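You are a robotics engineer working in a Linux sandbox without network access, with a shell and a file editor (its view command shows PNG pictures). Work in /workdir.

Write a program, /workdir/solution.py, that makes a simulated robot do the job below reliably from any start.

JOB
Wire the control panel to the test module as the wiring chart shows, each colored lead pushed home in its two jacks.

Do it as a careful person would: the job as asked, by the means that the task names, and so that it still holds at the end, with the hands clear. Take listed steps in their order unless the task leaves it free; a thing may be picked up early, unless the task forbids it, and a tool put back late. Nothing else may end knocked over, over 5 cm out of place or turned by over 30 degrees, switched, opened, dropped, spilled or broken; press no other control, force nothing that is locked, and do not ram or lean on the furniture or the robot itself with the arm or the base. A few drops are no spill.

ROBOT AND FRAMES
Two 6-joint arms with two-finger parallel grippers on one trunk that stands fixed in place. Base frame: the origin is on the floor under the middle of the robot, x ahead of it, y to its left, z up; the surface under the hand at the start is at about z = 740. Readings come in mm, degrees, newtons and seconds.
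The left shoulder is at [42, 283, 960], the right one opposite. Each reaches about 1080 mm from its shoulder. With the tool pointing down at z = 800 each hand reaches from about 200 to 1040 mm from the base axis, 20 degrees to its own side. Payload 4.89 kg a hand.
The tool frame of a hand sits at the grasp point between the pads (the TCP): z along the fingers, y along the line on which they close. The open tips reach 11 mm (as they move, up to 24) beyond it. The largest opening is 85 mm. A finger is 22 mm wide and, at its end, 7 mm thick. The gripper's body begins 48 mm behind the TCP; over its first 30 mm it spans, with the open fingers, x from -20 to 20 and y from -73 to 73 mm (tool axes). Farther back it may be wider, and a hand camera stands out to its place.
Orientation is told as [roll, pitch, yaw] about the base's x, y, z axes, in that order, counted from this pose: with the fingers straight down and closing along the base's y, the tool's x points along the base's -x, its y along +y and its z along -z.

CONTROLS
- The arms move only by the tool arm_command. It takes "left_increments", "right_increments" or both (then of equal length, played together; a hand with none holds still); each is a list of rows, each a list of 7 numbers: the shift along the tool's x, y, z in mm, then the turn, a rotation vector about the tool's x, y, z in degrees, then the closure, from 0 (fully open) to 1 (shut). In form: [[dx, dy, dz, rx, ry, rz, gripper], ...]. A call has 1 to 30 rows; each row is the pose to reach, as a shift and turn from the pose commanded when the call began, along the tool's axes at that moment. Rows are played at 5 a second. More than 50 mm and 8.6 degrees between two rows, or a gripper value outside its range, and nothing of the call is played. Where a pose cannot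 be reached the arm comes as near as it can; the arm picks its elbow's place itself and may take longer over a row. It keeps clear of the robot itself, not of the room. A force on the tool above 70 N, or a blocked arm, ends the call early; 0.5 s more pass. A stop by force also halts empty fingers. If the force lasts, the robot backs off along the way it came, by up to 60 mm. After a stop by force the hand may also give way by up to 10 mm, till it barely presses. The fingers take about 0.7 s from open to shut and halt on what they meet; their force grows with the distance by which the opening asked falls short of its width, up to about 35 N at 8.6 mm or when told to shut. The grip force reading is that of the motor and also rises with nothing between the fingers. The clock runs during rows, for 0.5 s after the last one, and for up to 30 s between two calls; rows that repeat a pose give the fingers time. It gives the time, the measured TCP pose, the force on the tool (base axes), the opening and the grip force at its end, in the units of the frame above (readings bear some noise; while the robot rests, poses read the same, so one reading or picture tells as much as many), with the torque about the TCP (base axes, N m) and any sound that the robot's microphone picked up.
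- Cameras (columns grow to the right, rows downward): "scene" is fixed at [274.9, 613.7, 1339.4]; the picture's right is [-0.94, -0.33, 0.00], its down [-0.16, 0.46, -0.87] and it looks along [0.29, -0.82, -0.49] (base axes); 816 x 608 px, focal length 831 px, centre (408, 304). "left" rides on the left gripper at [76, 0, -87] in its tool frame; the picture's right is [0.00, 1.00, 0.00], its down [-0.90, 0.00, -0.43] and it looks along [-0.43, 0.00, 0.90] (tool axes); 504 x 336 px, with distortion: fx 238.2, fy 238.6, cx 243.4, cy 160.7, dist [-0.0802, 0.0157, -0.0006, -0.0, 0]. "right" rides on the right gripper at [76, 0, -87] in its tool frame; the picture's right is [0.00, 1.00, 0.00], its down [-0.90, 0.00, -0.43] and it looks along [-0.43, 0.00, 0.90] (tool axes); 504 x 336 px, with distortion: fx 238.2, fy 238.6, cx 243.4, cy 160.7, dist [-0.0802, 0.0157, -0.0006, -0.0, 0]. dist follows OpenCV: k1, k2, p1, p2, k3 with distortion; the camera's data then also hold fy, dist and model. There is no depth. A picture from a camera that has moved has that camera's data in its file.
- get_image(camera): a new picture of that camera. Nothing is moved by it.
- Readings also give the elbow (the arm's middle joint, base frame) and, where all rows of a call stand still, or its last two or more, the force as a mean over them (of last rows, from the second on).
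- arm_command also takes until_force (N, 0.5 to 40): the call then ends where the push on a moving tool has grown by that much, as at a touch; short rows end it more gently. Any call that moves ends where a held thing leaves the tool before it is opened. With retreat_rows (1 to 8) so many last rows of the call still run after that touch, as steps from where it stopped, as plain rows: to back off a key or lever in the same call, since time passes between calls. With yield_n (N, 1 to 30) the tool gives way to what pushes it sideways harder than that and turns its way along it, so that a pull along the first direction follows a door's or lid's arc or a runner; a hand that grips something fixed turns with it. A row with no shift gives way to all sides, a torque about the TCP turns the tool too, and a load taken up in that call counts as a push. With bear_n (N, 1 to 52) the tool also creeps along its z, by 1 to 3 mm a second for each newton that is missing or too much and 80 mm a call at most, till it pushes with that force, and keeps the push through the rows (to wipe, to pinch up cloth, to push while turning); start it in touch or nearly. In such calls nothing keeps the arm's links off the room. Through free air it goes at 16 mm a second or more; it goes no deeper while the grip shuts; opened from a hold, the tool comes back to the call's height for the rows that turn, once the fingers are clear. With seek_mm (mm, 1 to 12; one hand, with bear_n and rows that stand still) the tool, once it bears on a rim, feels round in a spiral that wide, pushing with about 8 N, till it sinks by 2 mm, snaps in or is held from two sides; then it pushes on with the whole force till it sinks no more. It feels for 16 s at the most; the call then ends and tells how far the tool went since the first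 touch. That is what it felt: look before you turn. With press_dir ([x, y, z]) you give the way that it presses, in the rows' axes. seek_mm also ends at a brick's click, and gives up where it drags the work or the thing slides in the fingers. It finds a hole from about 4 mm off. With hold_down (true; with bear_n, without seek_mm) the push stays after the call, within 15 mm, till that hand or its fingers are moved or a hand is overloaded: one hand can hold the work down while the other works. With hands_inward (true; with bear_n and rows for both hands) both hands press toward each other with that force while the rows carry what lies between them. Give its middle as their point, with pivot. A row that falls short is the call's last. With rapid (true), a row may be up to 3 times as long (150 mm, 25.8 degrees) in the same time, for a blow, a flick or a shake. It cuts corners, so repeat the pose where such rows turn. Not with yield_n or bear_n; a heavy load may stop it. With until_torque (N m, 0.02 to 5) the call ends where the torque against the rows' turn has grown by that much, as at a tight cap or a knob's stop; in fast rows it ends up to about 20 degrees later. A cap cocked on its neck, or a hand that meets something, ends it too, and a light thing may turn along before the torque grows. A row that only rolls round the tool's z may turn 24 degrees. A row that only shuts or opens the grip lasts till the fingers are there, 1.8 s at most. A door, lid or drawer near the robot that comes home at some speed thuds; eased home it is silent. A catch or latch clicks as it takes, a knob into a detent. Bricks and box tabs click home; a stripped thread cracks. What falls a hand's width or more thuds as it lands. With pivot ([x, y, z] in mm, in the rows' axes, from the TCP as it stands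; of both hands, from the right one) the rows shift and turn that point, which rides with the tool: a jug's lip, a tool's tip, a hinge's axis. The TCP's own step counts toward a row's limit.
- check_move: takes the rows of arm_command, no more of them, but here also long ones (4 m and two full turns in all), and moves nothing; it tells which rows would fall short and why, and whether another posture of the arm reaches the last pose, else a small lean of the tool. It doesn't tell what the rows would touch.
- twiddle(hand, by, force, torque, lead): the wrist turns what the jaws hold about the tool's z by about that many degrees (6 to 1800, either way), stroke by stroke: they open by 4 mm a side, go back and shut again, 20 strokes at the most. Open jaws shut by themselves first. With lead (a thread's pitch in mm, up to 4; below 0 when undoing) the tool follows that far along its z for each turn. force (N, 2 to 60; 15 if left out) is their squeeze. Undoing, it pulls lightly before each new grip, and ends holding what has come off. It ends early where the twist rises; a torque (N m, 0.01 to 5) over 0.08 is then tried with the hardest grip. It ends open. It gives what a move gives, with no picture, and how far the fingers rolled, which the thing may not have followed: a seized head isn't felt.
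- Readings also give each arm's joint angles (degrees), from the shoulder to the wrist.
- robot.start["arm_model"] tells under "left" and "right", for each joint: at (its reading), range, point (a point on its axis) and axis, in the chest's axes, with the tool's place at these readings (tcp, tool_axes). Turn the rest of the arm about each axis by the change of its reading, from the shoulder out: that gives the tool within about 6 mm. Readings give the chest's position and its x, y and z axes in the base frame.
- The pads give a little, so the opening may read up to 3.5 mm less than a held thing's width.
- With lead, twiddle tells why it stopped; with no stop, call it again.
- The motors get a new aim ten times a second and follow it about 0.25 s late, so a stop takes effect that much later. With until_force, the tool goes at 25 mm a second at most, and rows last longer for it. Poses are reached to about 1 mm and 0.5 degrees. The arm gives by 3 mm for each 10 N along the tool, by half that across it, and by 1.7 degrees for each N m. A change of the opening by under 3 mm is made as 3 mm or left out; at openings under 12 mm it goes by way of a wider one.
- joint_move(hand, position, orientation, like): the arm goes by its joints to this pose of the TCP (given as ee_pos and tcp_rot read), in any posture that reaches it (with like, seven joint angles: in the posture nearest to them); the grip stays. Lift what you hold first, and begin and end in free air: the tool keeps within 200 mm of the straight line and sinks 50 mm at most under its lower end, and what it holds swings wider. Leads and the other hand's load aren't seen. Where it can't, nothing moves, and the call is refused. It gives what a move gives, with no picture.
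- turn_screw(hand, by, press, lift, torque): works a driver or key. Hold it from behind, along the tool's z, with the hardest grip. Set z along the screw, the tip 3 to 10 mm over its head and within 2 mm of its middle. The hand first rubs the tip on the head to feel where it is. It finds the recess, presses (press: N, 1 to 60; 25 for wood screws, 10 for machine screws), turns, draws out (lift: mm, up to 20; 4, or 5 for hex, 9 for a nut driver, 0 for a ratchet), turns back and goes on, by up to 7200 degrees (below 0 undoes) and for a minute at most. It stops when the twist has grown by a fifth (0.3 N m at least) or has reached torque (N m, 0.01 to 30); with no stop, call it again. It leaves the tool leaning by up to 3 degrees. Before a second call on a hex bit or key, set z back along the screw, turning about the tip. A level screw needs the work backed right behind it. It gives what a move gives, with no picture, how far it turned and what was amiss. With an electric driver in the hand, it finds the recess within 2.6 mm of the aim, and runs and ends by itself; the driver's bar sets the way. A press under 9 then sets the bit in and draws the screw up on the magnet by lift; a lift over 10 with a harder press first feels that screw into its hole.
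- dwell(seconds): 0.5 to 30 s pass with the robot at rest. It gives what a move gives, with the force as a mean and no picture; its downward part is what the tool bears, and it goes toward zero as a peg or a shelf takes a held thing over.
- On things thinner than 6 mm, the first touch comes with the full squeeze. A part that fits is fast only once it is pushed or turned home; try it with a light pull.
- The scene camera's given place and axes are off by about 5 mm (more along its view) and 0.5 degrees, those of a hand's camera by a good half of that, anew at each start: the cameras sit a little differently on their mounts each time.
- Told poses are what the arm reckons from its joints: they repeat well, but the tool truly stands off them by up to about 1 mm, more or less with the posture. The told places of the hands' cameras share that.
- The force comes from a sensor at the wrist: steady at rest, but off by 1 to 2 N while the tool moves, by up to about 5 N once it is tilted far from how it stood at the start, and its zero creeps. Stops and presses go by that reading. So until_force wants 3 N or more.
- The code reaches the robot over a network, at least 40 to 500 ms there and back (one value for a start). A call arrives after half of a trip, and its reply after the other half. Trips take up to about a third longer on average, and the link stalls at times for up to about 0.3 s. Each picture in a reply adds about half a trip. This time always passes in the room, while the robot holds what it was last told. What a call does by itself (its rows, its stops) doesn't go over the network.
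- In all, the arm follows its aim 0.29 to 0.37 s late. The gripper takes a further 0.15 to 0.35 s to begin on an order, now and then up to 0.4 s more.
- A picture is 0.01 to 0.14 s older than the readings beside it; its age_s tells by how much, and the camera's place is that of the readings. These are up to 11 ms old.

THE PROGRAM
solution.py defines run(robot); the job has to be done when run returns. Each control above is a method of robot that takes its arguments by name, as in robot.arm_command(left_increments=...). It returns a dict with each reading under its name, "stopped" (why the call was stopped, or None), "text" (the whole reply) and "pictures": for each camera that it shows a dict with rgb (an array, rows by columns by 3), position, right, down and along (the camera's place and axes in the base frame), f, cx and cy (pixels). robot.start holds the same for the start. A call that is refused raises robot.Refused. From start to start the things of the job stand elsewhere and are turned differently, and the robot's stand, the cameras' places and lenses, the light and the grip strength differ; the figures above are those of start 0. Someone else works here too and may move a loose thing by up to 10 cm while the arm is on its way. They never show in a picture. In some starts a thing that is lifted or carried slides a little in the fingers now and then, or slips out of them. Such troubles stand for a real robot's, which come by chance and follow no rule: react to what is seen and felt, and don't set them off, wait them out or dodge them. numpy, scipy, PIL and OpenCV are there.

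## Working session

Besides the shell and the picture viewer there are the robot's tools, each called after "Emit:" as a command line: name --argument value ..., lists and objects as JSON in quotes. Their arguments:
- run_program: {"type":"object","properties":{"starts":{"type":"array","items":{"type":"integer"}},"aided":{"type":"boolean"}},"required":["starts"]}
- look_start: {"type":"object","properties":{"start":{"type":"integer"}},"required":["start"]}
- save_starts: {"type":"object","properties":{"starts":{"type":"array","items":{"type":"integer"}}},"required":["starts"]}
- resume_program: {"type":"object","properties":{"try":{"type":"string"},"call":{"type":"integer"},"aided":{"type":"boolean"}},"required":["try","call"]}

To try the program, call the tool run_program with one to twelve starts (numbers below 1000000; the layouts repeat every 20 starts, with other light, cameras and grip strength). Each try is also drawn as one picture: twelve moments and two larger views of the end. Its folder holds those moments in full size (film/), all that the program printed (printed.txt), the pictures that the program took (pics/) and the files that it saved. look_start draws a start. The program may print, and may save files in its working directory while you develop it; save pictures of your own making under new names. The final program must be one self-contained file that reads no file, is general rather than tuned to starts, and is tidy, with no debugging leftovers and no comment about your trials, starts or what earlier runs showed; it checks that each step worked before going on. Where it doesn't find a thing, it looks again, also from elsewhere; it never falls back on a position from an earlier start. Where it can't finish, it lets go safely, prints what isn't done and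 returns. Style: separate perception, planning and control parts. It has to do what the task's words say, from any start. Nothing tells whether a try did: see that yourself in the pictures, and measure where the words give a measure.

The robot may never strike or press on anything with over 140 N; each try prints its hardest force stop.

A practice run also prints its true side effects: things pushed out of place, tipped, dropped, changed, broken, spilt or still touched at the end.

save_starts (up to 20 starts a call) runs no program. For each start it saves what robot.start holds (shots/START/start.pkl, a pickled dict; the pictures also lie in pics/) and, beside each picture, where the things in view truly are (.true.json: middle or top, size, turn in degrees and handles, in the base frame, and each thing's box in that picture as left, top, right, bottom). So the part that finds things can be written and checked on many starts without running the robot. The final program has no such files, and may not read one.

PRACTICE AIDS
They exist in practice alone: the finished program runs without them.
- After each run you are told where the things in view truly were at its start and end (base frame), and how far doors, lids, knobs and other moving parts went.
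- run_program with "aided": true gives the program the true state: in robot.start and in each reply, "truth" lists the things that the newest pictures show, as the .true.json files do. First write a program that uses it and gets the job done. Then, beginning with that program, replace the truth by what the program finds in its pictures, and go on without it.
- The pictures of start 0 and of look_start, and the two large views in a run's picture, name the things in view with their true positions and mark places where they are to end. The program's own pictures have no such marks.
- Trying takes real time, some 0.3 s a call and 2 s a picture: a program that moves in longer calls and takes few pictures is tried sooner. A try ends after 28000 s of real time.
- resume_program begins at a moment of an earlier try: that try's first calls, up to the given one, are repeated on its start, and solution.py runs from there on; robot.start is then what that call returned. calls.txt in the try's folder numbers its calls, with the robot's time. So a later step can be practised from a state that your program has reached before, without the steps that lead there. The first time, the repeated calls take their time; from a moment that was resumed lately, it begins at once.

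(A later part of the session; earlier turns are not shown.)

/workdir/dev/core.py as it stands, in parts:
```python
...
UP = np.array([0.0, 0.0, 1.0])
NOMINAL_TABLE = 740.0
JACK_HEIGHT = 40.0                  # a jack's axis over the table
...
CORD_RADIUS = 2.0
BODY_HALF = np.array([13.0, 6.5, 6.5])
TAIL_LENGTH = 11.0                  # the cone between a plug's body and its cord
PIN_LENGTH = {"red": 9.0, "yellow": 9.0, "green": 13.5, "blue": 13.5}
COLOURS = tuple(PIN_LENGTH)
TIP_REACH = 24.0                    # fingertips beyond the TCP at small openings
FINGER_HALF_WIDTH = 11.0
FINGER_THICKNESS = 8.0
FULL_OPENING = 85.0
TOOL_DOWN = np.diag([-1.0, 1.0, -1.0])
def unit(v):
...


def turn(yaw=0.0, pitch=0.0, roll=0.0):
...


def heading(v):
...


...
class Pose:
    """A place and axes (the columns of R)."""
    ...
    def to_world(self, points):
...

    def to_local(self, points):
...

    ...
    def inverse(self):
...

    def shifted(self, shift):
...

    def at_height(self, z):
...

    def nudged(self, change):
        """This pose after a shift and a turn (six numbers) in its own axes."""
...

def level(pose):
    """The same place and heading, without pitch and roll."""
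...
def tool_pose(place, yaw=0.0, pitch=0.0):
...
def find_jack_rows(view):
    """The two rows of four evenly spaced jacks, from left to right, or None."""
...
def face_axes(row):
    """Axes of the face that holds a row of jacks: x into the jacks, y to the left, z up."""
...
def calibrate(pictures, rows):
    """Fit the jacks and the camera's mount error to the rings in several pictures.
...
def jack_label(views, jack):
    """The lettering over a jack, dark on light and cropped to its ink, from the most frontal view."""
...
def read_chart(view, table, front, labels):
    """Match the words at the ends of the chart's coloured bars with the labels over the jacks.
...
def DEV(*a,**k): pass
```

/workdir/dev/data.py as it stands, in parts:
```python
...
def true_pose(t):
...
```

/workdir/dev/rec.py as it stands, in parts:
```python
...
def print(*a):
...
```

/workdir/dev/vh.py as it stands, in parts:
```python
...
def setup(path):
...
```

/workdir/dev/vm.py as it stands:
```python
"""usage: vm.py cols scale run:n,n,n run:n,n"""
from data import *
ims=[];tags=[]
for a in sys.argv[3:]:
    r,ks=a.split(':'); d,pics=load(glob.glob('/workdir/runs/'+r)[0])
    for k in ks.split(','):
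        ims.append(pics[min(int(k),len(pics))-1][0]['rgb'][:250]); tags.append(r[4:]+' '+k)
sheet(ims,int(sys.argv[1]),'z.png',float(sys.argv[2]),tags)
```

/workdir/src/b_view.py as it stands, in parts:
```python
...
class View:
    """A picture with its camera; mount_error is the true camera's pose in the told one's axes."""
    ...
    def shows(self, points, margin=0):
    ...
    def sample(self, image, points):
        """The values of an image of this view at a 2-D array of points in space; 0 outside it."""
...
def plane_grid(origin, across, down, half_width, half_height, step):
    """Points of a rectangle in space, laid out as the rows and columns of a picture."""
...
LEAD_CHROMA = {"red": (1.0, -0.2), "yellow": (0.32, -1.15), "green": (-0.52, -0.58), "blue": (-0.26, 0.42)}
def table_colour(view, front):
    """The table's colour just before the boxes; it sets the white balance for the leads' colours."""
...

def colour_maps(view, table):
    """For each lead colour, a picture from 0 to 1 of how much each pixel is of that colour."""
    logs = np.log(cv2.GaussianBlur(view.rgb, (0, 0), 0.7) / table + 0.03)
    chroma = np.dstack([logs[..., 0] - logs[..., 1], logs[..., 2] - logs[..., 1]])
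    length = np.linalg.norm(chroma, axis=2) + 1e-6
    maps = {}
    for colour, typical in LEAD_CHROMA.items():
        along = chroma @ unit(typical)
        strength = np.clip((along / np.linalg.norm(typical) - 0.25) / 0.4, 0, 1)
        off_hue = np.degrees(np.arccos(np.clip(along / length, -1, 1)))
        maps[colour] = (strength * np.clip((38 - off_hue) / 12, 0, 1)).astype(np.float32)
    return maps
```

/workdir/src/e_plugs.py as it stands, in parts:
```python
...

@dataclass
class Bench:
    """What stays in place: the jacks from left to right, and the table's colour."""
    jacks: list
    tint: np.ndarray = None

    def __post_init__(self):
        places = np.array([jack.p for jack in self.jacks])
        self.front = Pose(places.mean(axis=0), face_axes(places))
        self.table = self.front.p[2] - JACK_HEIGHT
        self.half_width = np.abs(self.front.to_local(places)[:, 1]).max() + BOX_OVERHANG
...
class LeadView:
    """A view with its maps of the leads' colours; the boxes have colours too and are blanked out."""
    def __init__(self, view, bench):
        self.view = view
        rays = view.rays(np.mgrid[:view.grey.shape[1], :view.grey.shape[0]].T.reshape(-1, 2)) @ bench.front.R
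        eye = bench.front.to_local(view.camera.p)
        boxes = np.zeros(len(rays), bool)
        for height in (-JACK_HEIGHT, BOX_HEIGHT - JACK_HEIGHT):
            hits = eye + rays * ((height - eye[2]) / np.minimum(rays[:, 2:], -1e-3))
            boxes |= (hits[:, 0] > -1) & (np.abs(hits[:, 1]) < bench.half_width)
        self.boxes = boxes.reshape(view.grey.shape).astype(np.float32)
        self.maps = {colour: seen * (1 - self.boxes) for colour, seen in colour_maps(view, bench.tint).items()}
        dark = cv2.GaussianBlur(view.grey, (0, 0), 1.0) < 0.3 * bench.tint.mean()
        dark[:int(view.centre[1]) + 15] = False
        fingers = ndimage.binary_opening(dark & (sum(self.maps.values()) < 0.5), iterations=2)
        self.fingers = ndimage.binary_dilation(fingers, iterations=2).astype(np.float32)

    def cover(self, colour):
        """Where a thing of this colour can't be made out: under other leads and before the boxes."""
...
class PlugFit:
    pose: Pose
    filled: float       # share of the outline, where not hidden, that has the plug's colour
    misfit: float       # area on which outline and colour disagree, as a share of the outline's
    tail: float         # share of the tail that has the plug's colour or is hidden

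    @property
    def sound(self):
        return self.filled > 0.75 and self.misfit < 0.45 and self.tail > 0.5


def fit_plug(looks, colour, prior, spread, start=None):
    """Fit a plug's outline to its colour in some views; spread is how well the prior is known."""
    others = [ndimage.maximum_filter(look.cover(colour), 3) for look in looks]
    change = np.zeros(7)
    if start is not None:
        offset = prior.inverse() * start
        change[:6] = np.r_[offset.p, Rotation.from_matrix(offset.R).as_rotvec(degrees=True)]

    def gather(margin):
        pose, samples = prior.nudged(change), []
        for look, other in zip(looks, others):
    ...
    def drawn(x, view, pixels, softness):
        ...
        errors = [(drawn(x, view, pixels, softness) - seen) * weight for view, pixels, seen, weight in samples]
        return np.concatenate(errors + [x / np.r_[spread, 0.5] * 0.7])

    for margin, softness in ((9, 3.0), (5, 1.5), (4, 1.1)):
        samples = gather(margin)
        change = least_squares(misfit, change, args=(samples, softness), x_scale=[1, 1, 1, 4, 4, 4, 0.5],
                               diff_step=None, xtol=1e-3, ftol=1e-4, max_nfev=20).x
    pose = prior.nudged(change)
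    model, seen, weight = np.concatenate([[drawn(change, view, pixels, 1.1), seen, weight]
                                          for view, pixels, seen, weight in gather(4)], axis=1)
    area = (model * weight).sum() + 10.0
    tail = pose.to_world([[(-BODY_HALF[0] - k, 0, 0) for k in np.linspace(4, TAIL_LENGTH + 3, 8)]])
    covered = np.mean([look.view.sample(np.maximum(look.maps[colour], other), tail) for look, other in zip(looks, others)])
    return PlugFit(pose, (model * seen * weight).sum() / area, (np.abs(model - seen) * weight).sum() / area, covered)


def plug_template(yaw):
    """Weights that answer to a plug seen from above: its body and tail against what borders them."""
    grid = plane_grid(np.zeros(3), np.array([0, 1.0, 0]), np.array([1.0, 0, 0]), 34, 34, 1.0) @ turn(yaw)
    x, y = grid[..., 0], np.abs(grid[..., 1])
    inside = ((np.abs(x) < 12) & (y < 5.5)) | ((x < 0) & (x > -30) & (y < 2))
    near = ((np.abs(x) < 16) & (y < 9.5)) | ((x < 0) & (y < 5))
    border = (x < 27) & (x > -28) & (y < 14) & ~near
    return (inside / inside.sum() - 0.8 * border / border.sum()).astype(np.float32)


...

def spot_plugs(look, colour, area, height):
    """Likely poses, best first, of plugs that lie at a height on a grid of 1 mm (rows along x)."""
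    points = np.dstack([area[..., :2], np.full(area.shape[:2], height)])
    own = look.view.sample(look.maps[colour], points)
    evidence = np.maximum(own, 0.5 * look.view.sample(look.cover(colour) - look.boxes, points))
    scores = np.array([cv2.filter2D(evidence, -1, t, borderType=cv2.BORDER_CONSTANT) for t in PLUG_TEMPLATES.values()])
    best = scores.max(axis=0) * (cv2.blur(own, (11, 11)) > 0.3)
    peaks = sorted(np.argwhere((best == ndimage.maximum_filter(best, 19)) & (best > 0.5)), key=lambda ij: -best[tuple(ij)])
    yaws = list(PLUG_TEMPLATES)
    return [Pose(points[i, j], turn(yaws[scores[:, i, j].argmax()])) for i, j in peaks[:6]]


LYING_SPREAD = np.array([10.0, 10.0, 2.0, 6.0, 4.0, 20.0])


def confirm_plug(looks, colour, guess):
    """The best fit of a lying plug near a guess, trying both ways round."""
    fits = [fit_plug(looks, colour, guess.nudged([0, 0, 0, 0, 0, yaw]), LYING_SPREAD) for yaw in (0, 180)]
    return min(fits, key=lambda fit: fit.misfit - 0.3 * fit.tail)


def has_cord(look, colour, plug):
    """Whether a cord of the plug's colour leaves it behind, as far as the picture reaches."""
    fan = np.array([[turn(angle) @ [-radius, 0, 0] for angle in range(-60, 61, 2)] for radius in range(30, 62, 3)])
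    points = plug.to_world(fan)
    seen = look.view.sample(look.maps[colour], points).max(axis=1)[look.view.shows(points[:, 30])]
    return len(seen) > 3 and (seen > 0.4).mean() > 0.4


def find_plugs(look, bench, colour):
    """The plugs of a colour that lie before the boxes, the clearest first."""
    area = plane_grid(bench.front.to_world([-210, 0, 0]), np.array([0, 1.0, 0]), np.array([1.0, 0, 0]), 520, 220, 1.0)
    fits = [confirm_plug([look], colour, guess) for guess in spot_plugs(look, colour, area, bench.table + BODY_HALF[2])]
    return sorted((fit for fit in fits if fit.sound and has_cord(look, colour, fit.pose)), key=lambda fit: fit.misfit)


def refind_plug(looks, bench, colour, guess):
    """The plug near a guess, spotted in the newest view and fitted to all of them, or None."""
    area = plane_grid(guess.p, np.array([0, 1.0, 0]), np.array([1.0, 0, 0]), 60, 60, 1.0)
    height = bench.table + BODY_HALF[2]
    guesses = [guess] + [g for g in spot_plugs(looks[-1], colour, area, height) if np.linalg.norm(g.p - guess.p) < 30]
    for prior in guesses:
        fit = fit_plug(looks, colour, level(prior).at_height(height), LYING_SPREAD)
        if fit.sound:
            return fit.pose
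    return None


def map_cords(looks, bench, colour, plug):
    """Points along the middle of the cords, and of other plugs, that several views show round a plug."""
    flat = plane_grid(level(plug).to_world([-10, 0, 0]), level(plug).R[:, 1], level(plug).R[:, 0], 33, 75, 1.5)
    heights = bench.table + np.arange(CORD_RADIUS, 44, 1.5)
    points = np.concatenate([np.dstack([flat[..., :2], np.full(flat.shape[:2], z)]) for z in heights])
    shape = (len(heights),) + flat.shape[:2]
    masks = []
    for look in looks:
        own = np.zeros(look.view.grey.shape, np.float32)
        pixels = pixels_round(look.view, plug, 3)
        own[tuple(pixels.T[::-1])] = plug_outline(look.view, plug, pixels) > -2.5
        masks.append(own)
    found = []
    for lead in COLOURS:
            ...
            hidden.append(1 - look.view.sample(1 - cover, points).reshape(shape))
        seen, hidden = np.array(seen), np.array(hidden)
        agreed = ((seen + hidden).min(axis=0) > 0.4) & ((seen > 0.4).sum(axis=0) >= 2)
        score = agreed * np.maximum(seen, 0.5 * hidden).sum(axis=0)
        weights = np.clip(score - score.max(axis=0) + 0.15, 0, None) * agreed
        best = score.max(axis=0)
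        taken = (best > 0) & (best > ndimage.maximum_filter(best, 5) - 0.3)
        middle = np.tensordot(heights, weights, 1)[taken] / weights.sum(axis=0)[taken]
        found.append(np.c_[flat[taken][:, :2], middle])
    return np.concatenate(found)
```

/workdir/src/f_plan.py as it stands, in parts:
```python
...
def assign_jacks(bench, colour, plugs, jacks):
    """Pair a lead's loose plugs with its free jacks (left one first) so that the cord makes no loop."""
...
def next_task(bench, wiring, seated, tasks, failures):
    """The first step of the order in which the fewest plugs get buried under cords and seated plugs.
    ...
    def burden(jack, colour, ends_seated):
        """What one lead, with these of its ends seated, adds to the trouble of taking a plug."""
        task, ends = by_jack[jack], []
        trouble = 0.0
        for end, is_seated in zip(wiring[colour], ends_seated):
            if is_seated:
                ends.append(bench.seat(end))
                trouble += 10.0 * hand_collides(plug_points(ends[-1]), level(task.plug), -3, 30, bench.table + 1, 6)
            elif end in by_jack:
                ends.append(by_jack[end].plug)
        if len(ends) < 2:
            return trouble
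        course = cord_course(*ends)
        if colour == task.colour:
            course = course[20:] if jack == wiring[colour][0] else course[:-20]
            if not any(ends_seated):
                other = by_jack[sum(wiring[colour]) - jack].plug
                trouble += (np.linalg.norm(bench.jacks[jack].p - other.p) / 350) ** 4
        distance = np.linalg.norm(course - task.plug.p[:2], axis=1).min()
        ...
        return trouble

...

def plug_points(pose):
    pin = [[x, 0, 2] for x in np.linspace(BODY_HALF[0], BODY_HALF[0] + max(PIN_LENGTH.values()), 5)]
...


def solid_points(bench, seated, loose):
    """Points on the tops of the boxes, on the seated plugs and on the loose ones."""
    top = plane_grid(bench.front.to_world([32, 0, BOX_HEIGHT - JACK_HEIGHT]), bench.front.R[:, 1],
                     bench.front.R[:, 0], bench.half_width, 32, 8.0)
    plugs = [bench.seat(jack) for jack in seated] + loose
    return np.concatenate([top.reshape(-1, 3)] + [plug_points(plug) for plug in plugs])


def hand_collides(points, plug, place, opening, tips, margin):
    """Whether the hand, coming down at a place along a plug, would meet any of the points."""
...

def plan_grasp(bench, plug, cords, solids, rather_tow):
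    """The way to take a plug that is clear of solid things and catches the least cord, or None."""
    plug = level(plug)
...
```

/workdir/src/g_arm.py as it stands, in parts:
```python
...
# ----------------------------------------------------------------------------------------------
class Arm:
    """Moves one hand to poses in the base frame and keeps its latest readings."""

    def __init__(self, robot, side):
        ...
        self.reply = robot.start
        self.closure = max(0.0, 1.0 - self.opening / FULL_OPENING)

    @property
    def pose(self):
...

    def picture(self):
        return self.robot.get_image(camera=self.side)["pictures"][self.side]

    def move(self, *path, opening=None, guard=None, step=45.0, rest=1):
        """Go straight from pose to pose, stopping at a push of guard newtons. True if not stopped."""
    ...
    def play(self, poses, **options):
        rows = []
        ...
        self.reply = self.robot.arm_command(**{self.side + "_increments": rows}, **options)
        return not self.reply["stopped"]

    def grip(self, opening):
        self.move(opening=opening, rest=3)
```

```bash
cd /workdir
python - <<'EOF'
p='src/b_view.py'; s=open(p).read()
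old=s[s.index('def colour_maps'):]
new='''def chroma_of(view, table):
    logs = np.log(cv2.GaussianBlur(view.rgb, (0, 0), 0.7) / table + 0.03)
    return np.dstack([logs[..., 0] - logs[..., 1], logs[..., 2] - logs[..., 1]])


def colour_maps(view, table):
    """For each lead colour, a picture from 0 to 1 of how much each pixel is of that colour."""
    chroma = chroma_of(view, table)
    length = np.linalg.norm(chroma, axis=2) + 1e-6
    maps = {}
    for colour, typical in LEAD_CHROMA.items():
        along = chroma @ unit(typical)
        strength = np.clip((along / np.linalg.norm(typical) - 0.25) / 0.4, 0, 1)
        off_hue = np.degrees(np.arccos(np.clip(along / length, -1, 1)))
        maps[colour] = (strength * np.clip((38 - off_hue) / 12, 0, 1)).astype(np.float32)
    return maps


'''
s=s.replace(old,new); open(p,'w').write(s)

p='src/e_plugs.py'; s=open(p).read()
s=s.replace('''        dark[:int(view.centre[1]) + 15] = False
''','''        self.bare = ((np.linalg.norm(chroma_of(view, bench.tint), axis=2) < 0.2) & ~dark).astype(np.float32)
        dark[:int(view.centre[1]) + 15] = False
''')
s=s.replace("return self.filled > 0.75 and self.misfit < 0.45 and self.tail > 0.5","return self.filled > 0.68 and self.misfit < 0.42 and self.tail > 0.5")
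s=s.replace("ndimage.maximum_filter(look.cover(colour), 3) for look in looks","ndimage.maximum_filter(look.cover(colour), footprint=DISC) for look in looks")
s=s.replace('''

@dataclass
class Bench:''','''DISC = cv2.getStructuringElement(cv2.MORPH_ELLIPSE, (5, 5))


@dataclass
class Bench:''')
old=s[s.index('    model, seen, weight = np.concatenate([[drawn'):s.index('def plug_template')]
new='''    sums = []
    for view, pixels, seen, weight in gather(4):
        model = drawn(change, view, pixels, 1.1)
        sums.append([weight @ model, weight @ (model * seen), weight @ np.abs(model - seen)])
    areas, fills, errors = np.array(sums).T
    filled = min(fills.sum() / (areas.sum() + 5), ((fills + 20) / (areas + 20)).min())
    tail = pose.to_world([[(-BODY_HALF[0] - k, 0, 0) for k in np.linspace(4, TAIL_LENGTH + 3, 8)]])
    covered = np.mean([look.view.sample(np.maximum(look.maps[colour], other), tail) for look, other in zip(looks, others)])
    return PlugFit(pose, filled, errors.sum() / (areas.sum() + 5), covered)


'''
s=s.replace(old,new)
s=s.replace('''def spot_plugs(look, colour, area, height):
    """Likely poses, best first, of plugs that lie at a height on a grid of 1 mm (rows along x)."""
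    points = np.dstack([area[..., :2], np.full(area.shape[:2], height)])
''','''def spot_plugs(look, colour, middle, half_width, half_depth):
    """Likely poses, best first, of plugs that lie in a level rectangle."""
    points = plane_grid(middle, np.array([0, 1.0, 0]), np.array([1.0, 0, 0]), half_width, half_depth, 1.0)
''')
s=s.replace('''    best = scores.max(axis=0) * (cv2.blur(own, (11, 11)) > 0.3)
''','''    in_the_open = cv2.blur(look.view.sample(look.bare, points), (61, 61)) > 0.2
    best = scores.max(axis=0) * (cv2.blur(own, (11, 11)) > 0.25) * in_the_open
''')
s=s.replace("(best > 0.5)","(best > 0.42)").replace("peaks[:6]","peaks[:7]")
old=s[s.index('def confirm_plug'):s.index('def map_cords')]
new='''def has_cord(look, colour, plug):
    """Whether a thin line of the plug's colour, with bare table on both sides, leads away from its tail."""
    radii, along = np.arange(30.0, 100.0, 3.0)[:, None], np.arange(-110.0, 111.0)
    angles = np.clip(along / radii, -2.0, 2.0)
    arcs = level(plug).to_world(np.dstack([-radii * np.cos(angles), radii * np.sin(angles), 0 * angles]))
    bare = ndimage.maximum_filter1d(look.view.sample(look.bare, arcs), 15) > 0.5
    lines = (look.view.sample(look.maps[colour], arcs) > 0.4) & np.roll(bare, 10, 1) & np.roll(bare, -10, 1)
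    hits = (lines & (np.abs(angles) < 1.5)).any(axis=1)
    return hits.sum() >= max(4, 0.35 * (hits | look.view.shows(arcs[:, len(along) // 2])).sum())


def find_plugs(look, bench, colour):
    """Fits of the plugs of a colour that lie before the boxes."""
    middle = bench.front.to_world([-210, 0, BODY_HALF[2] - JACK_HEIGHT])
    found = []
    for guess in spot_plugs(look, colour, middle, 480, 220):
        both_ways = [guess.nudged([0, 0, 0, 0, 0, yaw]) for yaw in (0, 180)]
        fits = [fit_plug([look], colour, prior, LYING_SPREAD) for prior in both_ways if has_cord(look, colour, prior)]
        found += sorted((fit for fit in fits if fit.sound), key=lambda fit: fit.misfit - 0.3 * fit.tail)[:1]
    return found


def same_plug(first, second):
    x, y, _ = first.to_local(second.p)
    return abs(x) < 22 and abs(y) < 10


def refind_plug(looks, bench, colour, guess):
    """The pose of the plug near a guess, fitted to all the views, or None."""
    guess = level(guess).at_height(bench.table + BODY_HALF[2])
    for prior in [guess] + spot_plugs(looks[-1], colour, guess.p, 50, 50):
        fit = fit_plug(looks, colour, prior, CLOSE_SPREAD)
        if fit.sound and has_cord(looks[-1], colour, fit.pose):
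            return fit.pose
    return None


def sits_in_jack(look, bench, colour, jack):
    """Whether a plug's tail stands out where it should before a jack."""
    tail = bench.seat(jack).to_world([[(x, y, 0) for y in range(-4, 5)] for x in range(-26, -14)])
    return look.view.sample(look.maps[colour], tail).max(axis=1).mean() > 0.45


def free_spot(look, bench, colour, near):
    """The place near a point, away from other leads, that is best for laying a plug down."""
    x, y, _ = bench.front.to_local(near)
    points = plane_grid(bench.front.to_world([-130, y, 15 - JACK_HEIGHT]), bench.front.R[:, 1], bench.front.R[:, 0], 100, 110, 2.0)
    clutter = cv2.blur(look.view.sample(look.cover(colour), points), (25, 35), anchor=(12, 24))
    local = bench.front.to_local(points)
    cost = 10 * clutter + np.hypot(local[..., 0] - x, local[..., 1] - y) / 100
    cost[(local[..., 0] > -70) | (local[..., 0] < -190) | (np.abs(local[..., 1]) > bench.half_width)] = np.inf
    return points.reshape(-1, 3)[cost.argmin()]


'''
s=s.replace(old,new)
s=s.replace("LYING_SPREAD = np.array([10.0, 10.0, 2.0, 6.0, 4.0, 20.0])","LYING_SPREAD = np.array([10.0, 10.0, 2.0, 6.0, 4.0, 20.0])\nCLOSE_SPREAD = np.array([10.0, 10.0, 4.0, 6.0, 8.0, 20.0])\nHELD_SPREAD = np.array([4.0, 0.7, 0.1, 1.0, 10.0, 2.0])")
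s=s.replace('''    """Points along the middle of the cords, and of other plugs, that several views show round a plug."""''','''    """Points along the middle of the cords, and of other plugs, that several views show round a plug.

    Returns the points and, for each, whether it has the plug's colour.
    """''')
s=s.replace('''        found.append(np.c_[flat[taken][:, :2], middle])
    return np.concatenate(found)
''','''        found.append(np.c_[flat[taken][:, :2], middle])
    return np.concatenate(found), np.repeat([lead == colour for lead in COLOURS], [len(part) for part in found])
''')
open(p,'w').write(s)

p='src/f_plan.py'; s=open(p).read()
old=s[s.index('@dataclass\nclass Grasp'):s.index('def plug_points')]
new='''@dataclass
class Grasp:
    landing: float      # where, along the plug, the fingers come down
    place: float        # where they close, having pushed the cords on the way aside
    opening: float
    tips: float         # the height of the fingertips in the base frame
    draw: float = 0.0   # if the body is out of reach: how far to draw the plug out by its cord or its pin


'''
s=s.replace(old,new)
s=s.replace('''def solid_points(bench, seated, loose):
    """Points on the tops of the boxes, on the seated plugs and on the loose ones."""''','''def fixed_points(bench, seated):
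    """Points on the tops of the boxes and on the seated plugs."""''')
s=s.replace('''    plugs = [bench.seat(jack) for jack in seated] + loose
    return np.concatenate([top.reshape(-1, 3)] + [plug_points(plug) for plug in plugs])''','''    return np.concatenate([top.reshape(-1, 3)] + [plug_points(bench.seat(jack)) for jack in seated])''')
old=s[s.index('def plan_grasp'):]
new='''def plan_grasp(bench, plug, cords, own, loose, fixed, rather_draw):
    """The way to take a plug that keeps clear of what is fixed and disturbs the cords least, or None.

    cords and own come from map_cords; loose and fixed are points on loose plugs and on fixed things.
    """
    nose_up = plug.R[2, 0] > 0.07
    places = {-9: 0.0, -5: 6.0, -13: 3.0} if nose_up else {-5: 0.0, -1: 3.0, -9: 2.0, -13: 8.0}
    plug = level(plug)
    floor = max(plug.p[2] - BODY_HALF[2] - 1.0, bench.table)
    x, y, _ = plug.to_local(cords).T
    y, height = np.abs(y), cords[:, 2] - floor
    outward = plug.R[:, 0] @ -bench.front.R[:, 0]
    stations = np.arange(-117, 64, 4)
    options = []
    for opening, lift in itertools.product((26.0, 19.0), (1.5, 5.0)):
        tips = floor + lift
        own_cord = own & (x < -BODY_HALF[0]) & (y < opening / 2 - 1) & (height < 15)
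        met = np.clip((height + CORD_RADIUS - lift) / 3, 0, 1) * ~own_cord
        met *= np.clip((opening / 2 + FINGER_THICKNESS + 1 + 0.1 * height - y) / 2, 0, 1)
        snags = met * (y < BODY_HALF[1]) * (height < 13) * (np.abs(x) > BODY_HALF[0])
        blocked = np.array([hand_collides(fixed, plug, at, opening, tips, 2.0) for at in stations])

        def way_cost(start, end):
            """What it costs to go along the table: cords are nearly taut when pushed away from the boxes."""
            if blocked[(stations >= min(start, end)) & (stations <= max(start, end))].any():
                return np.inf
            way = np.sign(end - start)
            pushed = np.clip((end - x) * way + FINGER_HALF_WIDTH + 5, 0, None) * ((x - start) * way > 0)
            return 0.1 * abs(end - start) + (met @ pushed) * (0.015 if way * outward > 0.3 else 0.005)

        for landing in range(-65, 44, 4):
            base = (opening < 25) + 2 * (lift > 2) + 2 * met[np.abs(x - landing) < FINGER_HALF_WIDTH + 1.5].sum()
            base += 150 * hand_collides(loose, plug, landing, opening, tips, 1.0)
            dragged = 3 * snags[(x > min(landing, 0)) & (x < max(landing, 0))].sum()
            for place, dislike in places.items():
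                sweep = 0 if place == landing else 6 + dragged
                options.append((base + dislike + sweep + way_cost(landing, place), Grasp(landing, place, opening, tips)))
            draw = landing + 5 + 8 * np.sign(landing)
            holds = (own_cord & (np.abs(x - landing) < 6)).any() if landing < -36 else landing < -28 or 2 < landing < 20
            if holds and lift < 2 and bench.front.to_local(plug.to_world([draw, 0, 0]))[0] > -230:
                cost = base + dragged + (-40 if rather_draw else 35) + way_cost(landing, landing + draw)
                options.append((cost, Grasp(landing, landing, opening, tips, draw)))
    cost, grasp = min(options, key=lambda option: option[0])
    print('  grasp', (grasp.landing, grasp.place, grasp.opening, round(grasp.tips - bench.table, 1)), round(min(cost, 999), 1), len(cords))  # DEV
    return grasp if cost < np.inf else None


'''
s=s.replace(old,new)
s=s.replace("level(task.plug), -3, 30, bench.table + 1, 6)","level(task.plug), -5, 26, bench.table + 1, 6)")
open(p,'w').write(s)

p='src/g_arm.py'; s=open(p).read()
s=s.replace('''        self.closure = max(0.0, 1.0 - self.opening / FULL_OPENING)
''','''        self.closure = max(0.0, 1.0 - self.opening / FULL_OPENING)
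        self.sounds = ""
''')
s=s.replace('''    def picture(self):''','''    @property
    def force(self):
        return np.array(self.reply[self.side + "_contact_force"], float)

    def picture(self):''')
s=s.replace('''        return not self.reply["stopped"]
''','''        self.sounds += str(self.reply.get("heard") or "")
        return not self.reply["stopped"]
''')
s+='''    def press(self, point, force, **options):
        """Push with a force along the x axis of a pose that is given in the tool's frame."""
        self.play([self.pose] * 10, bear_n=force, press_dir=point.R[:, 0].tolist(), pivot=point.p.tolist(), **options)

    def ease_off(self, unloaded):
        """Give way to a cord that pulls on the hand; unloaded is the force that was read without it."""
        pull = (self.force - unloaded) * [1, 1, 0]
        if np.linalg.norm(pull) > 0.8:
            self.move(self.pose.shifted(8 * unit(pull)), guard=LIGHT_TOUCH)

    def rise(self, height):
        """Go straight up without dragging a cord along."""
        unloaded = self.force if np.linalg.norm(self.force) < 2 else np.zeros(3)
        for guard in (LIGHT_TOUCH,) * 4 + (None,):
            if self.pose.p[2] > height - 2 or self.move(self.pose.at_height(height), guard=guard):
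                return
            self.ease_off(unloaded)


'''
s=s.replace("    def grip(self, opening):\n        self.move(opening=opening, rest=3)\n\n\n","    def grip(self, opening):\n        self.move(opening=opening, rest=3)\n\n")
s=s.replace("class Arm:","LIGHT_TOUCH = 4.0\n\n\nclass Arm:")
open(p,'w').write(s)
EOF
cat > src/h_job.py <<'EOF'
# ----------------------------------------------------------------------------------------------
# Control: the job
# ----------------------------------------------------------------------------------------------
CLEAR_HEIGHT = 112.0                # the TCP over the table where the fingers clear the boxes
CARRY_HEIGHT = 60.0                 # a carried plug over the table
RELEASE_OPENING = 26.0
OVERVIEWS = ([-140, 0, 215], [-220, -130, 190], [-220, 130, 190], [-70, -150, 170], [-70, 130, 170], [-270, 0, 200])
MOST_ATTEMPTS = 45


class Setback(Exception):
    """A step didn't work."""


class Job:
    def __init__(self, robot):
        self.arm, self.idle_arm = Arm(robot, "right"), Arm(robot, "left")
        self.mount_error = np.zeros(6)
        self.bench = self.wiring = self.overview = None
        self.seated, self.checked = set(), set()
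        self.failures = [0] * 8
        self.mirages = []           # (colour, pose) of what looked like a plug only from afar
        self.held = None            # (colour, pose in the tool's frame) of the plug in the hand

    # --- moving and looking ---
    def go(self, *path, **options):
        if not self.arm.move(*path, **options):
            raise Setback("the arm was stopped on its way")

    def travel(self, pose, opening=None):
        """Go to a pose by way of a height at which the fingers clear the boxes."""
        clear = (self.bench.table if self.bench else NOMINAL_TABLE) + CLEAR_HEIGHT
        if self.arm.pose.p[2] < clear - 12:
            self.arm.rise(clear)
        self.go(*([pose] if pose.p[2] >= clear else [pose.at_height(clear), pose]), opening=opening, rest=2)

    def view(self):
        return View(self.arm.picture(), self.mount_error)

    def look(self):
        return LeadView(self.view(), self.bench)

    def colour_of(self, jack):
        return next(colour for colour, jacks in self.wiring.items() if jack in jacks)

    # --- the survey ---
    def measure_jacks(self):
        """Find the jacks from afar, then measure them closely. Returns the close views."""
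        for place in ([490, 0, 960], [520, -90, 950], [520, 90, 950], [430, 0, 980], [560, 0, 980]):
            self.travel(tool_pose(place, 0, -40), FULL_OPENING)
            rows = find_jack_rows(self.view())
            if rows is None:
                continue
            pictures = []
            for row in rows:
                face = Pose(row.mean(axis=0), face_axes(row))
                for offset, yaw, pitch in (([-30, 25, 95], -25, -5), ([-36, 0, 60], 0, -40), ([-35, -25, 85], 25, -20)):
                    self.go(face * tool_pose(offset, yaw, pitch), rest=2)
                    pictures.append(self.arm.picture())
            if calibration := calibrate(pictures, rows):
                self.bench, self.mount_error = Bench(calibration[0]), calibration[1]
                return [View(picture, self.mount_error) for picture in pictures]
        raise Setback("the jacks weren't found")

    def survey(self):
        views = self.measure_jacks()
        labels = [jack_label(views, jack) for jack in self.bench.jacks]
        front = self.bench.front
        self.travel(front * tool_pose(OVERVIEWS[0], 0, -8))
        self.bench.tint = table_colour(self.view(), front)
        for offset, pitch in (([20, 0, 235], -57), ([-10, 0, 220], -62), ([0, 60, 240], -55), ([0, -60, 240], -55)):
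            self.travel(front * tool_pose(offset, 0, pitch))
            self.wiring = read_chart(self.view(), self.bench.tint, front, labels)
            if self.wiring:
                return
        raise Setback("the chart couldn't be read")

    def take_stock(self):
        """Look over the table, and see which plugs are still in their jacks."""
        self.travel(self.bench.front * tool_pose(OVERVIEWS[0], 0, -8), FULL_OPENING)
        self.overview = self.look()
        for jack in sorted(self.seated):
            if not sits_in_jack(self.overview, self.bench, self.colour_of(jack), jack):
                print('  missing', jack)  # DEV
                self.press_again(jack)
                self.travel(self.bench.front * tool_pose(OVERVIEWS[0], 0, -8), FULL_OPENING)

    def find_tasks(self):
        """The loose plugs with their jacks, looking from more places while one is missing or in doubt."""
        free = {colour: [jack for jack in jacks if jack not in self.seated] for colour, jacks in self.wiring.items()}
        found = {colour: [] for colour in COLOURS}

        def doubt(colour, fit):
            return fit.misfit + 0.3 * sum(c == colour and same_plug(fit.pose, pose) for c, pose in self.mirages)

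        for offset in OVERVIEWS:
            wanted = [c for c in COLOURS if sum(doubt(c, fit) < 0.3 for fit in found[c]) < len(free[c])]
            if not wanted:
                break
            if offset is not OVERVIEWS[0]:
                self.travel(self.bench.front * tool_pose(offset, 0, -8))
            look = self.overview if offset is OVERVIEWS[0] else self.look()
            for colour in wanted:
                fits = sorted(found[colour] + find_plugs(look, self.bench, colour), key=lambda fit: doubt(colour, fit))
                found[colour] = [fit for k, fit in enumerate(fits) if not any(same_plug(f.pose, fit.pose) for f in fits[:k])]
        plugs = {colour: [fit.pose for fit in found[colour][:len(free[colour])]] for colour in COLOURS}
        return [task for colour in COLOURS for task in assign_jacks(self.bench, colour, plugs[colour], free[colour])]

    # --- taking a plug ---
    def examine(self, task, flip):
        """The plug's exact pose and three close views of it."""
        looks, plug, front = [], task.plug, self.bench.front
        for offset, opening in (([58, 45, 118], 60), ([18, -45, 118], 60), ([-10, 0, 104], 40)):
            pose = level(plug).at_height(self.bench.table).nudged([0, 0, 0, 0, 0, flip]) * tool_pose(offset)
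            self.travel(pose.shifted(-front.R[:, 0] * max(0.0, front.to_local(pose.p)[0])), opening)
            looks.append(self.look())
            refound = refind_plug(looks, self.bench, task.colour, plug)
            plug = refound or plug
        if refound is None:
            self.mirages.append((task.colour, task.plug))
            raise Setback("the plug isn't where it was seen")
        return plug, looks

    def take(self, task, others):
        """Grip the plug's body, or else draw it out to where that can be done."""
        flip = 180 * (task.plug.R[:, 0] @ self.bench.front.R[:, 0] < -0.45)
        plug, looks = self.examine(task, flip)
        loose = np.concatenate([np.empty((0, 3))] + [plug_points(other) for other in others if not same_plug(plug, other)])
        cords, own = map_cords(looks, self.bench, task.colour, plug)
        grasp = plan_grasp(self.bench, plug, cords, own, loose, fixed_points(self.bench, self.seated),
                           rather_draw=self.failures[task.jack] % 3 == 2)
        DEV('take', task=task, plug=plug, cords=cords, own=own, loose=loose, grasp=grasp, seated=set(self.seated))  # DEV
        if grasp is None:
            raise Setback("the plug can't be reached")
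        lane = level(plug).at_height(grasp.tips + TIP_REACH)

        def at(place, rise=0.0):
            return lane * tool_pose([place, 0, rise], flip)

        self.go(at(grasp.landing, 78), opening=grasp.opening, rest=2)
        unloaded = self.arm.force
        if not self.arm.move(at(grasp.landing), guard=LIGHT_TOUCH, step=10):
            print('  descent stopped', (self.arm.pose.p - at(grasp.landing).p).round(1))  # DEV
            if self.arm.pose.p[2] - TIP_REACH > plug.p[2] + 0.5:
                raise Setback("the fingers came down on something")
            lane = lane.at_height(self.arm.pose.p[2] + 1.0)
        if grasp.landing != grasp.place:
            self.arm.move(at(grasp.place + 5 * np.sign(grasp.place - grasp.landing)), guard=LIGHT_TOUCH, step=10)
            self.arm.move(at(grasp.place), guard=LIGHT_TOUCH, step=10)
        self.look()  # DEV
        self.arm.grip(0)
        if grasp.draw:
            if not self.arm.move(at(grasp.place + grasp.draw, 2), guard=LIGHT_TOUCH, step=10):
                self.arm.ease_off(unloaded)
            raise Setback("the plug had to be drawn into the open first")
        if not self.holds_body():
            raise Setback(f"the fingers don't hold the plug alone {self.arm.opening}")
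        self.held = task.colour, plug_in_hand(self.bench, self.arm.pose, plug, flip)
        pitch = -np.degrees(np.arcsin(plug.R[2, 0]))
        if flip or not -12 < pitch < 25:
            self.lift_out()
            raise Setback("the plug had to be laid straight first")

    def holds_body(self):
        return abs(self.arm.opening - 2 * BODY_HALF[1]) < 1.8

    def move_plug(self, *path, guard=5.0):
        """Carry the held plug through some poses, giving way if its cord or another goes taut."""
        unloaded = self.arm.force
        if not self.arm.move(*(pose * self.held[1].inverse() for pose in path), guard=guard, step=15):
            self.arm.ease_off(unloaded)
            raise Setback("the plug was held back or lost on its way")

    def lift_out(self):
        """Draw the plug from under any cord on its pin, and lift it."""
        back = self.arm.pose * self.held[1]
        back = back.shifted(UP - 12 * level(back).R[:, 0])
        self.move_plug(back, back.at_height(self.bench.table + CARRY_HEIGHT))

    # --- putting it in ---
    def carry(self, jack):
        """Bring the plug before its jack, and see that it still sits in the fingers as it was taken."""
        self.lift_out()
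        self.move_plug(self.bench.seat(jack, 66).at_height(self.bench.table + CARRY_HEIGHT))
        colour, in_hand = self.held
        expected = self.arm.pose * in_hand
        fit = fit_plug([self.look()], colour, expected, HELD_SPREAD)
        d = expected.inverse() * fit.pose  # DEV
        print('  held', d.p.round(1), Rotation.from_matrix(d.R).as_rotvec(degrees=True).round(1), np.round([fit.filled, fit.misfit, fit.tail], 2), self.arm.opening)  # DEV
        DEV('held', task=dict(colour=colour), held=in_hand, tool=self.arm.pose)  # DEV
        if not (self.holds_body() and fit.sound and abs(expected.to_local(fit.pose.p)[0]) < 3.5):
            raise Setback("the plug has slid in the fingers")

    def insert(self, jack):
        colour, in_hand = self.held
        pin, seat = PIN_LENGTH[colour], functools.partial(self.bench.seat, jack)

        def gap():
            return -seat().to_local((self.arm.pose * in_hand).p)[0]

        self.move_plug(seat(pin + 9).at_height(self.bench.table + CARRY_HEIGHT), seat(pin + 9))
        self.move_plug(seat(pin + 5))
        self.arm.sounds = ""
        self.arm.move(seat(-4) * in_hand.inverse(), guard=LIGHT_TOUCH, step=1.5)
        touch = gap()  # DEV
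        self.arm.press(in_hand, 25, seek_mm=5)
        for force in (25, 35):
            if "snap" not in self.arm.sounds and gap() < pin - 1.5 and self.holds_body():
                print('  again', round(gap(), 1))  # DEV
                self.arm.press(in_hand, force, yield_n=2)
        d = seat().inverse() * (self.arm.pose * in_hand)  # DEV
        print('  push', round(touch, 1), d.p.round(1), Rotation.from_matrix(d.R).as_rotvec(degrees=True).round(1), 'snap' in self.arm.sounds)  # DEV
        if not self.holds_body() or ("snap" not in self.arm.sounds and gap() > 2.0):
            self.arm.move(self.arm.pose.shifted(-(pin + 8) * seat().R[:, 0]), guard=35)
            self.arm.rise(self.arm.pose.p[2] + CARRY_HEIGHT - JACK_HEIGHT)
            raise Setback("the plug didn't go home")
        self.held = None
        self.seated.add(jack)
        self.checked.clear()
        self.arm.grip(RELEASE_OPENING)

    def press_again(self, jack):
        """Grip a seated plug and push it once more, since a tug on its cord may have eased it out."""
        tool = self.bench.seat(jack) * tool_pose([-9, 0, TIP_REACH - 4])
        self.travel(tool.at_height(self.bench.table + CLEAR_HEIGHT), RELEASE_OPENING)
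        self.arm.move(tool, guard=LIGHT_TOUCH, step=10)
        if self.arm.pose.p[2] < tool.p[2] + 4:
            self.arm.grip(0)
            if self.arm.opening < 9:
                self.seated.remove(jack)
            else:
                self.arm.sounds = ""; before = self.arm.pose.p  # DEV
                self.arm.press(tool.inverse() * self.bench.seat(jack), 28, yield_n=2)
                if self.arm.sounds or not self.holds_body(): print('  pressed', jack, self.arm.sounds, (self.arm.pose.p - before).round(1), self.arm.opening)  # DEV
            self.arm.grip(RELEASE_OPENING)
        else: print('  not pressed', jack)  # DEV
        self.checked.add(jack)

    def let_go(self):
        """Lay down the plug that the fingers hold, open them and lift the hand."""
        if self.held and self.arm.opening > 6:
            colour, in_hand = self.held
            plug = self.arm.pose * in_hand
            if plug.p[2] > self.bench.table + 25:
                yaw = heading(self.bench.front.R.T @ plug.R[:, 0])
                spot = free_spot(self.overview, self.bench, colour, plug.p)
                lying = Pose(spot, self.bench.front.R @ turn(yaw - np.clip(yaw, -100, 100)))
                upright = Pose(in_hand.p * [1, 0, 1], level(Pose(in_hand.p, TOOL_DOWN @ in_hand.R)).R)
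                tool = lying.at_height(plug.p[2]) * Pose(upright.p, TOOL_DOWN @ upright.R).inverse()
                self.arm.move(tool, guard=LIGHT_TOUCH, step=15)
                self.arm.move(self.arm.pose.at_height(self.bench.table + TIP_REACH + 3), guard=LIGHT_TOUCH, step=10)
        self.held = None
        if self.arm.closure == 1.0:
            self.arm.grip(max(self.arm.opening, 10.0) + 10.0)
        self.arm.rise((self.bench.table if self.bench else NOMINAL_TABLE) + CLEAR_HEIGHT)

    # --- the whole ---
    def wire_next(self):
        tasks = self.find_tasks()
        if not tasks:
            raise Setback("no loose plug was found")
        task = next_task(self.bench, self.wiring, self.seated, tasks, self.failures)
        print(task.colour, task.jack, task.plug.p.round(), round(heading(task.plug.R[:, 0])), len(tasks), self.arm.reply['time_s'])  # DEV
        try:
            self.take(task, [other.plug for other in tasks if other is not task])
            self.carry(task.jack)
            self.insert(task.jack)
        except Setback:
            self.failures[task.jack] += 1
            raise

    def wire(self):
        for _ in range(MOST_ATTEMPTS):
            try:
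                self.take_stock()
                if len(self.seated) < 8:
                    self.wire_next()
                elif len(self.checked) == 8:
                    return
                else:
                    for jack in range(8):
                        self.press_again(jack)
            except Setback as setback:
                print("  Setback:", setback)
                self.let_go()


def run(robot):
    job = Job(robot)
    job.idle_arm.move(tool_pose([420, 520, 1080]))
    job.survey()
    job.wire()
    print('seated', len(job.seated), 'failures', sum(job.failures))
EOF
python - <<'EOF'
p='/workdir/src/f_plan.py'; s=open(p).read()
s+='''def plug_in_hand(bench, tool, plug, flip):
    """A lying plug's pose in the frame of the tool that has closed on it, centring it and setting it straight."""
    pitch = -np.degrees(np.arcsin(plug.R[2, 0]))
    place = np.r_[plug.p[:2], max(plug.p[2] - 0.7, bench.table + BODY_HALF[2])] + level(plug).R[:, 0]
    return Pose(tool.to_local(place) * [1, 0, 1], TOOL_DOWN @ turn(flip, pitch if abs(pitch) > 3 else 0.0))


'''
open(p,'w').write(s)
p='/workdir/src/h_job.py'; s=open(p).read()
old=s[s.index("                yaw = heading(self.bench.front.R.T @ plug.R[:, 0])"):s.index("                self.arm.move(tool, guard=LIGHT_TOUCH, step=15)")]
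new='''                askew = heading(self.bench.front.R.T @ plug.R[:, 0])
                yaw = heading(-self.arm.pose.R[:, 0]) - np.clip(askew, -100, 100)
                tool = tool_pose(free_spot(self.overview, self.bench, colour, plug.p), yaw).at_height(self.arm.pose.p[2])
'''
s=s.replace(old,new); open(p,'w').write(s)
EOF
cat > dev/t3.py <<'EOF'
from vh import *
import time
tot=[0,0,0]
for path in sorted(glob.glob('/workdir/runs/007_*')):
    d,pics,b,err=setup(path); t0=time.time()
    ks=[k for k,p in enumerate(pics) if 'loose_plugs' in p[2]]
    last=None
    for k in ks:
        T=[true_pose(t) for t in pics[k][1] if t['name'].endswith('plug') and t['centre'][2]<770]
        key=(np.round([t[1].p for t in T],-1).tolist(),np.round(pics[k][0]['position'],-1).tolist())
        if key==last: continue
        last=key
        look=LeadView(View(pics[k][0],err),b)
        for c in set(t[0] for t in T):
            F=find_plugs(look,b,c); TT=[t for cc,t in T if cc==c]
            for t in TT:
                m=[f for f in F if np.linalg.norm(f.pose.p-t.p)<9 and f.pose.R[:,0]@t.R[:,0]>0.9]
                tot[0]+=1
                if not m and look.view.shows(t.to_world([[-45,0,0],[20,0,0]]),4).all(): print(path[-7:],k+1,'miss',c,t.p.round(),round(heading(t.R[:,0]))); tot[1]+=1
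            for f in F:
                if not any(np.linalg.norm(f.pose.p-t.p)<9 and f.pose.R[:,0]@t.R[:,0]>0.9 for t in TT): print(path[-7:],k+1,'false',c,f.pose.p.round(),round(heading(f.pose.R[:,0])),np.round([f.filled,f.misfit,f.tail],2)); tot[2]+=1
print(tot)
EOF
cd dev; time python t3.py > t3.out; tail -1 t3.out; awk '{k=$1$3$4$5$6$7} !(k in s){s[k]=1; print}' t3.out | cut -c1-90 | head -50
```

```text
[495, 36, 70]
start10 39 false red [719. 128. 749.] 2 [0.89 0.1  1.  ]
start10 41 false blue [ 679. -244.  747.] 2 [0.71 0.38 1.  ]
start10 50 miss blue [ 573. -177.  746.] 34
start10 51 false blue [ 680. -244.  748.] 1 [0.71 0.37 1.  ]
start10 70 false yellow [ 514. -178.  747.] -95 [0.71 0.36 1.  ]
start10 77 false yellow [ 695. -318.  748.] -6 [0.7  0.19 0.94]
start10 84 false yellow [ 695. -317.  748.] -6 [0.72 0.18 0.93]
start10 84 false yellow [ 534. -222.  747.] -28 [0.69 0.4  0.91]
start11 17 false yellow [513. 134. 746.] 176 [0.76 0.33 0.95]
start11 18 false yellow [520. 133. 746.] -3 [0.73 0.26 0.98]
start11 18 miss red [520. 134. 746.] 0
start11 20 false yellow [512. 134. 746.] 176 [0.77 0.32 0.97]
start11 21 false yellow [521. 133. 746.] -3 [0.72 0.28 0.97]
start11 23 false yellow [523. 134. 746.] 10 [0.74 0.37 0.98]
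start17 46 miss red [555.  26. 746.] -11
start17 46 false red [671. 230. 748.] 4 [0.88 0.11 1.  ]
start17 55 false red [672. 230. 748.] 6 [0.88 0.1  1.  ]
start17 83 false red [671. 229. 748.] 4 [0.88 0.1  1.  ]
_start2 10 false yellow [480.  -2. 746.] -171 [0.68 0.39 1.  ]
_start2 22 miss green [573. 223. 746.] 3
_start2 23 miss yellow [616. -43. 746.] -10
_start2 23 false red [722. 279. 748.] 4 [0.89 0.1  0.99]
_start2 25 miss red [579.  44. 746.] -23
_start2 26 false yellow [539.  50. 747.] 119 [0.9  0.17 0.52]
_start2 26 false red [565. 220. 747.] 15 [0.79 0.28 0.97]
_start2 26 false red [537. 216. 746.] 179 [0.71 0.36 1.  ]
_start2 36 false blue [694. 119. 747.] -1 [0.7  0.28 0.99]
_start2 36 miss red [583.  43. 746.] -26
_start2 37 false blue [687.  77. 746.] 3 [0.68 0.35 1.  ]
_start2 37 false blue [ 600. -105.  747.] -60 [0.69 0.33 0.99]
_start2 37 false yellow [544.  52. 747.] 118 [0.77 0.29 0.57]
_start2 37 false red [551. 218. 746.] -178 [0.77 0.35 0.99]
_start2 37 false red [540. 217. 746.] 179 [0.74 0.33 1.  ]
_start2 45 false red [723. 280. 748.] 5 [0.89 0.1  1.  ]
_start2 48 false red [539. 217. 746.] 178 [0.77 0.29 1.  ]
_start2 48 false red [563. 220. 747.] 15 [0.81 0.27 0.98]
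_start2 57 miss red [588.  42. 746.] -24
_start2 57 false red [578.  47. 746.] -22 [0.73 0.41 0.96]
_start2 57 false red [576.  47. 747.] -22 [0.72 0.41 0.97]
_start2 58 false yellow [ 694. -149.  747.] -1 [0.7  0.21 0.77]
_start2 59 false red [565. 219. 747.] 17 [0.77 0.32 0.99]
_start2 67 miss yellow [560.  19. 747.] -67
_start2 67 miss red [588.  15. 746.] -40
_start2 68 false yellow [ 699. -149.  747.] -1 [0.74 0.18 0.91]
_start2 69 false yellow [555.  38. 746.] -66 [0.76 0.33 0.97]
_start2 69 false red [559. 218. 747.] -174 [0.76 0.36 0.99]
_start2 89 miss yellow [577.  17. 746.] -50
_start2 90 false red [723. 279. 748.] 5 [0.89 0.1  1.  ]
_start6 17 false red [ 536. -100.  747.] 112 [0.73 0.41 0.99]
_start6 27 false red [ 522. -156.  747.] -41 [0.69 0.24 1.  ]
real	6m14.861s
user	6m19.123s
sys	0m11.446s
```

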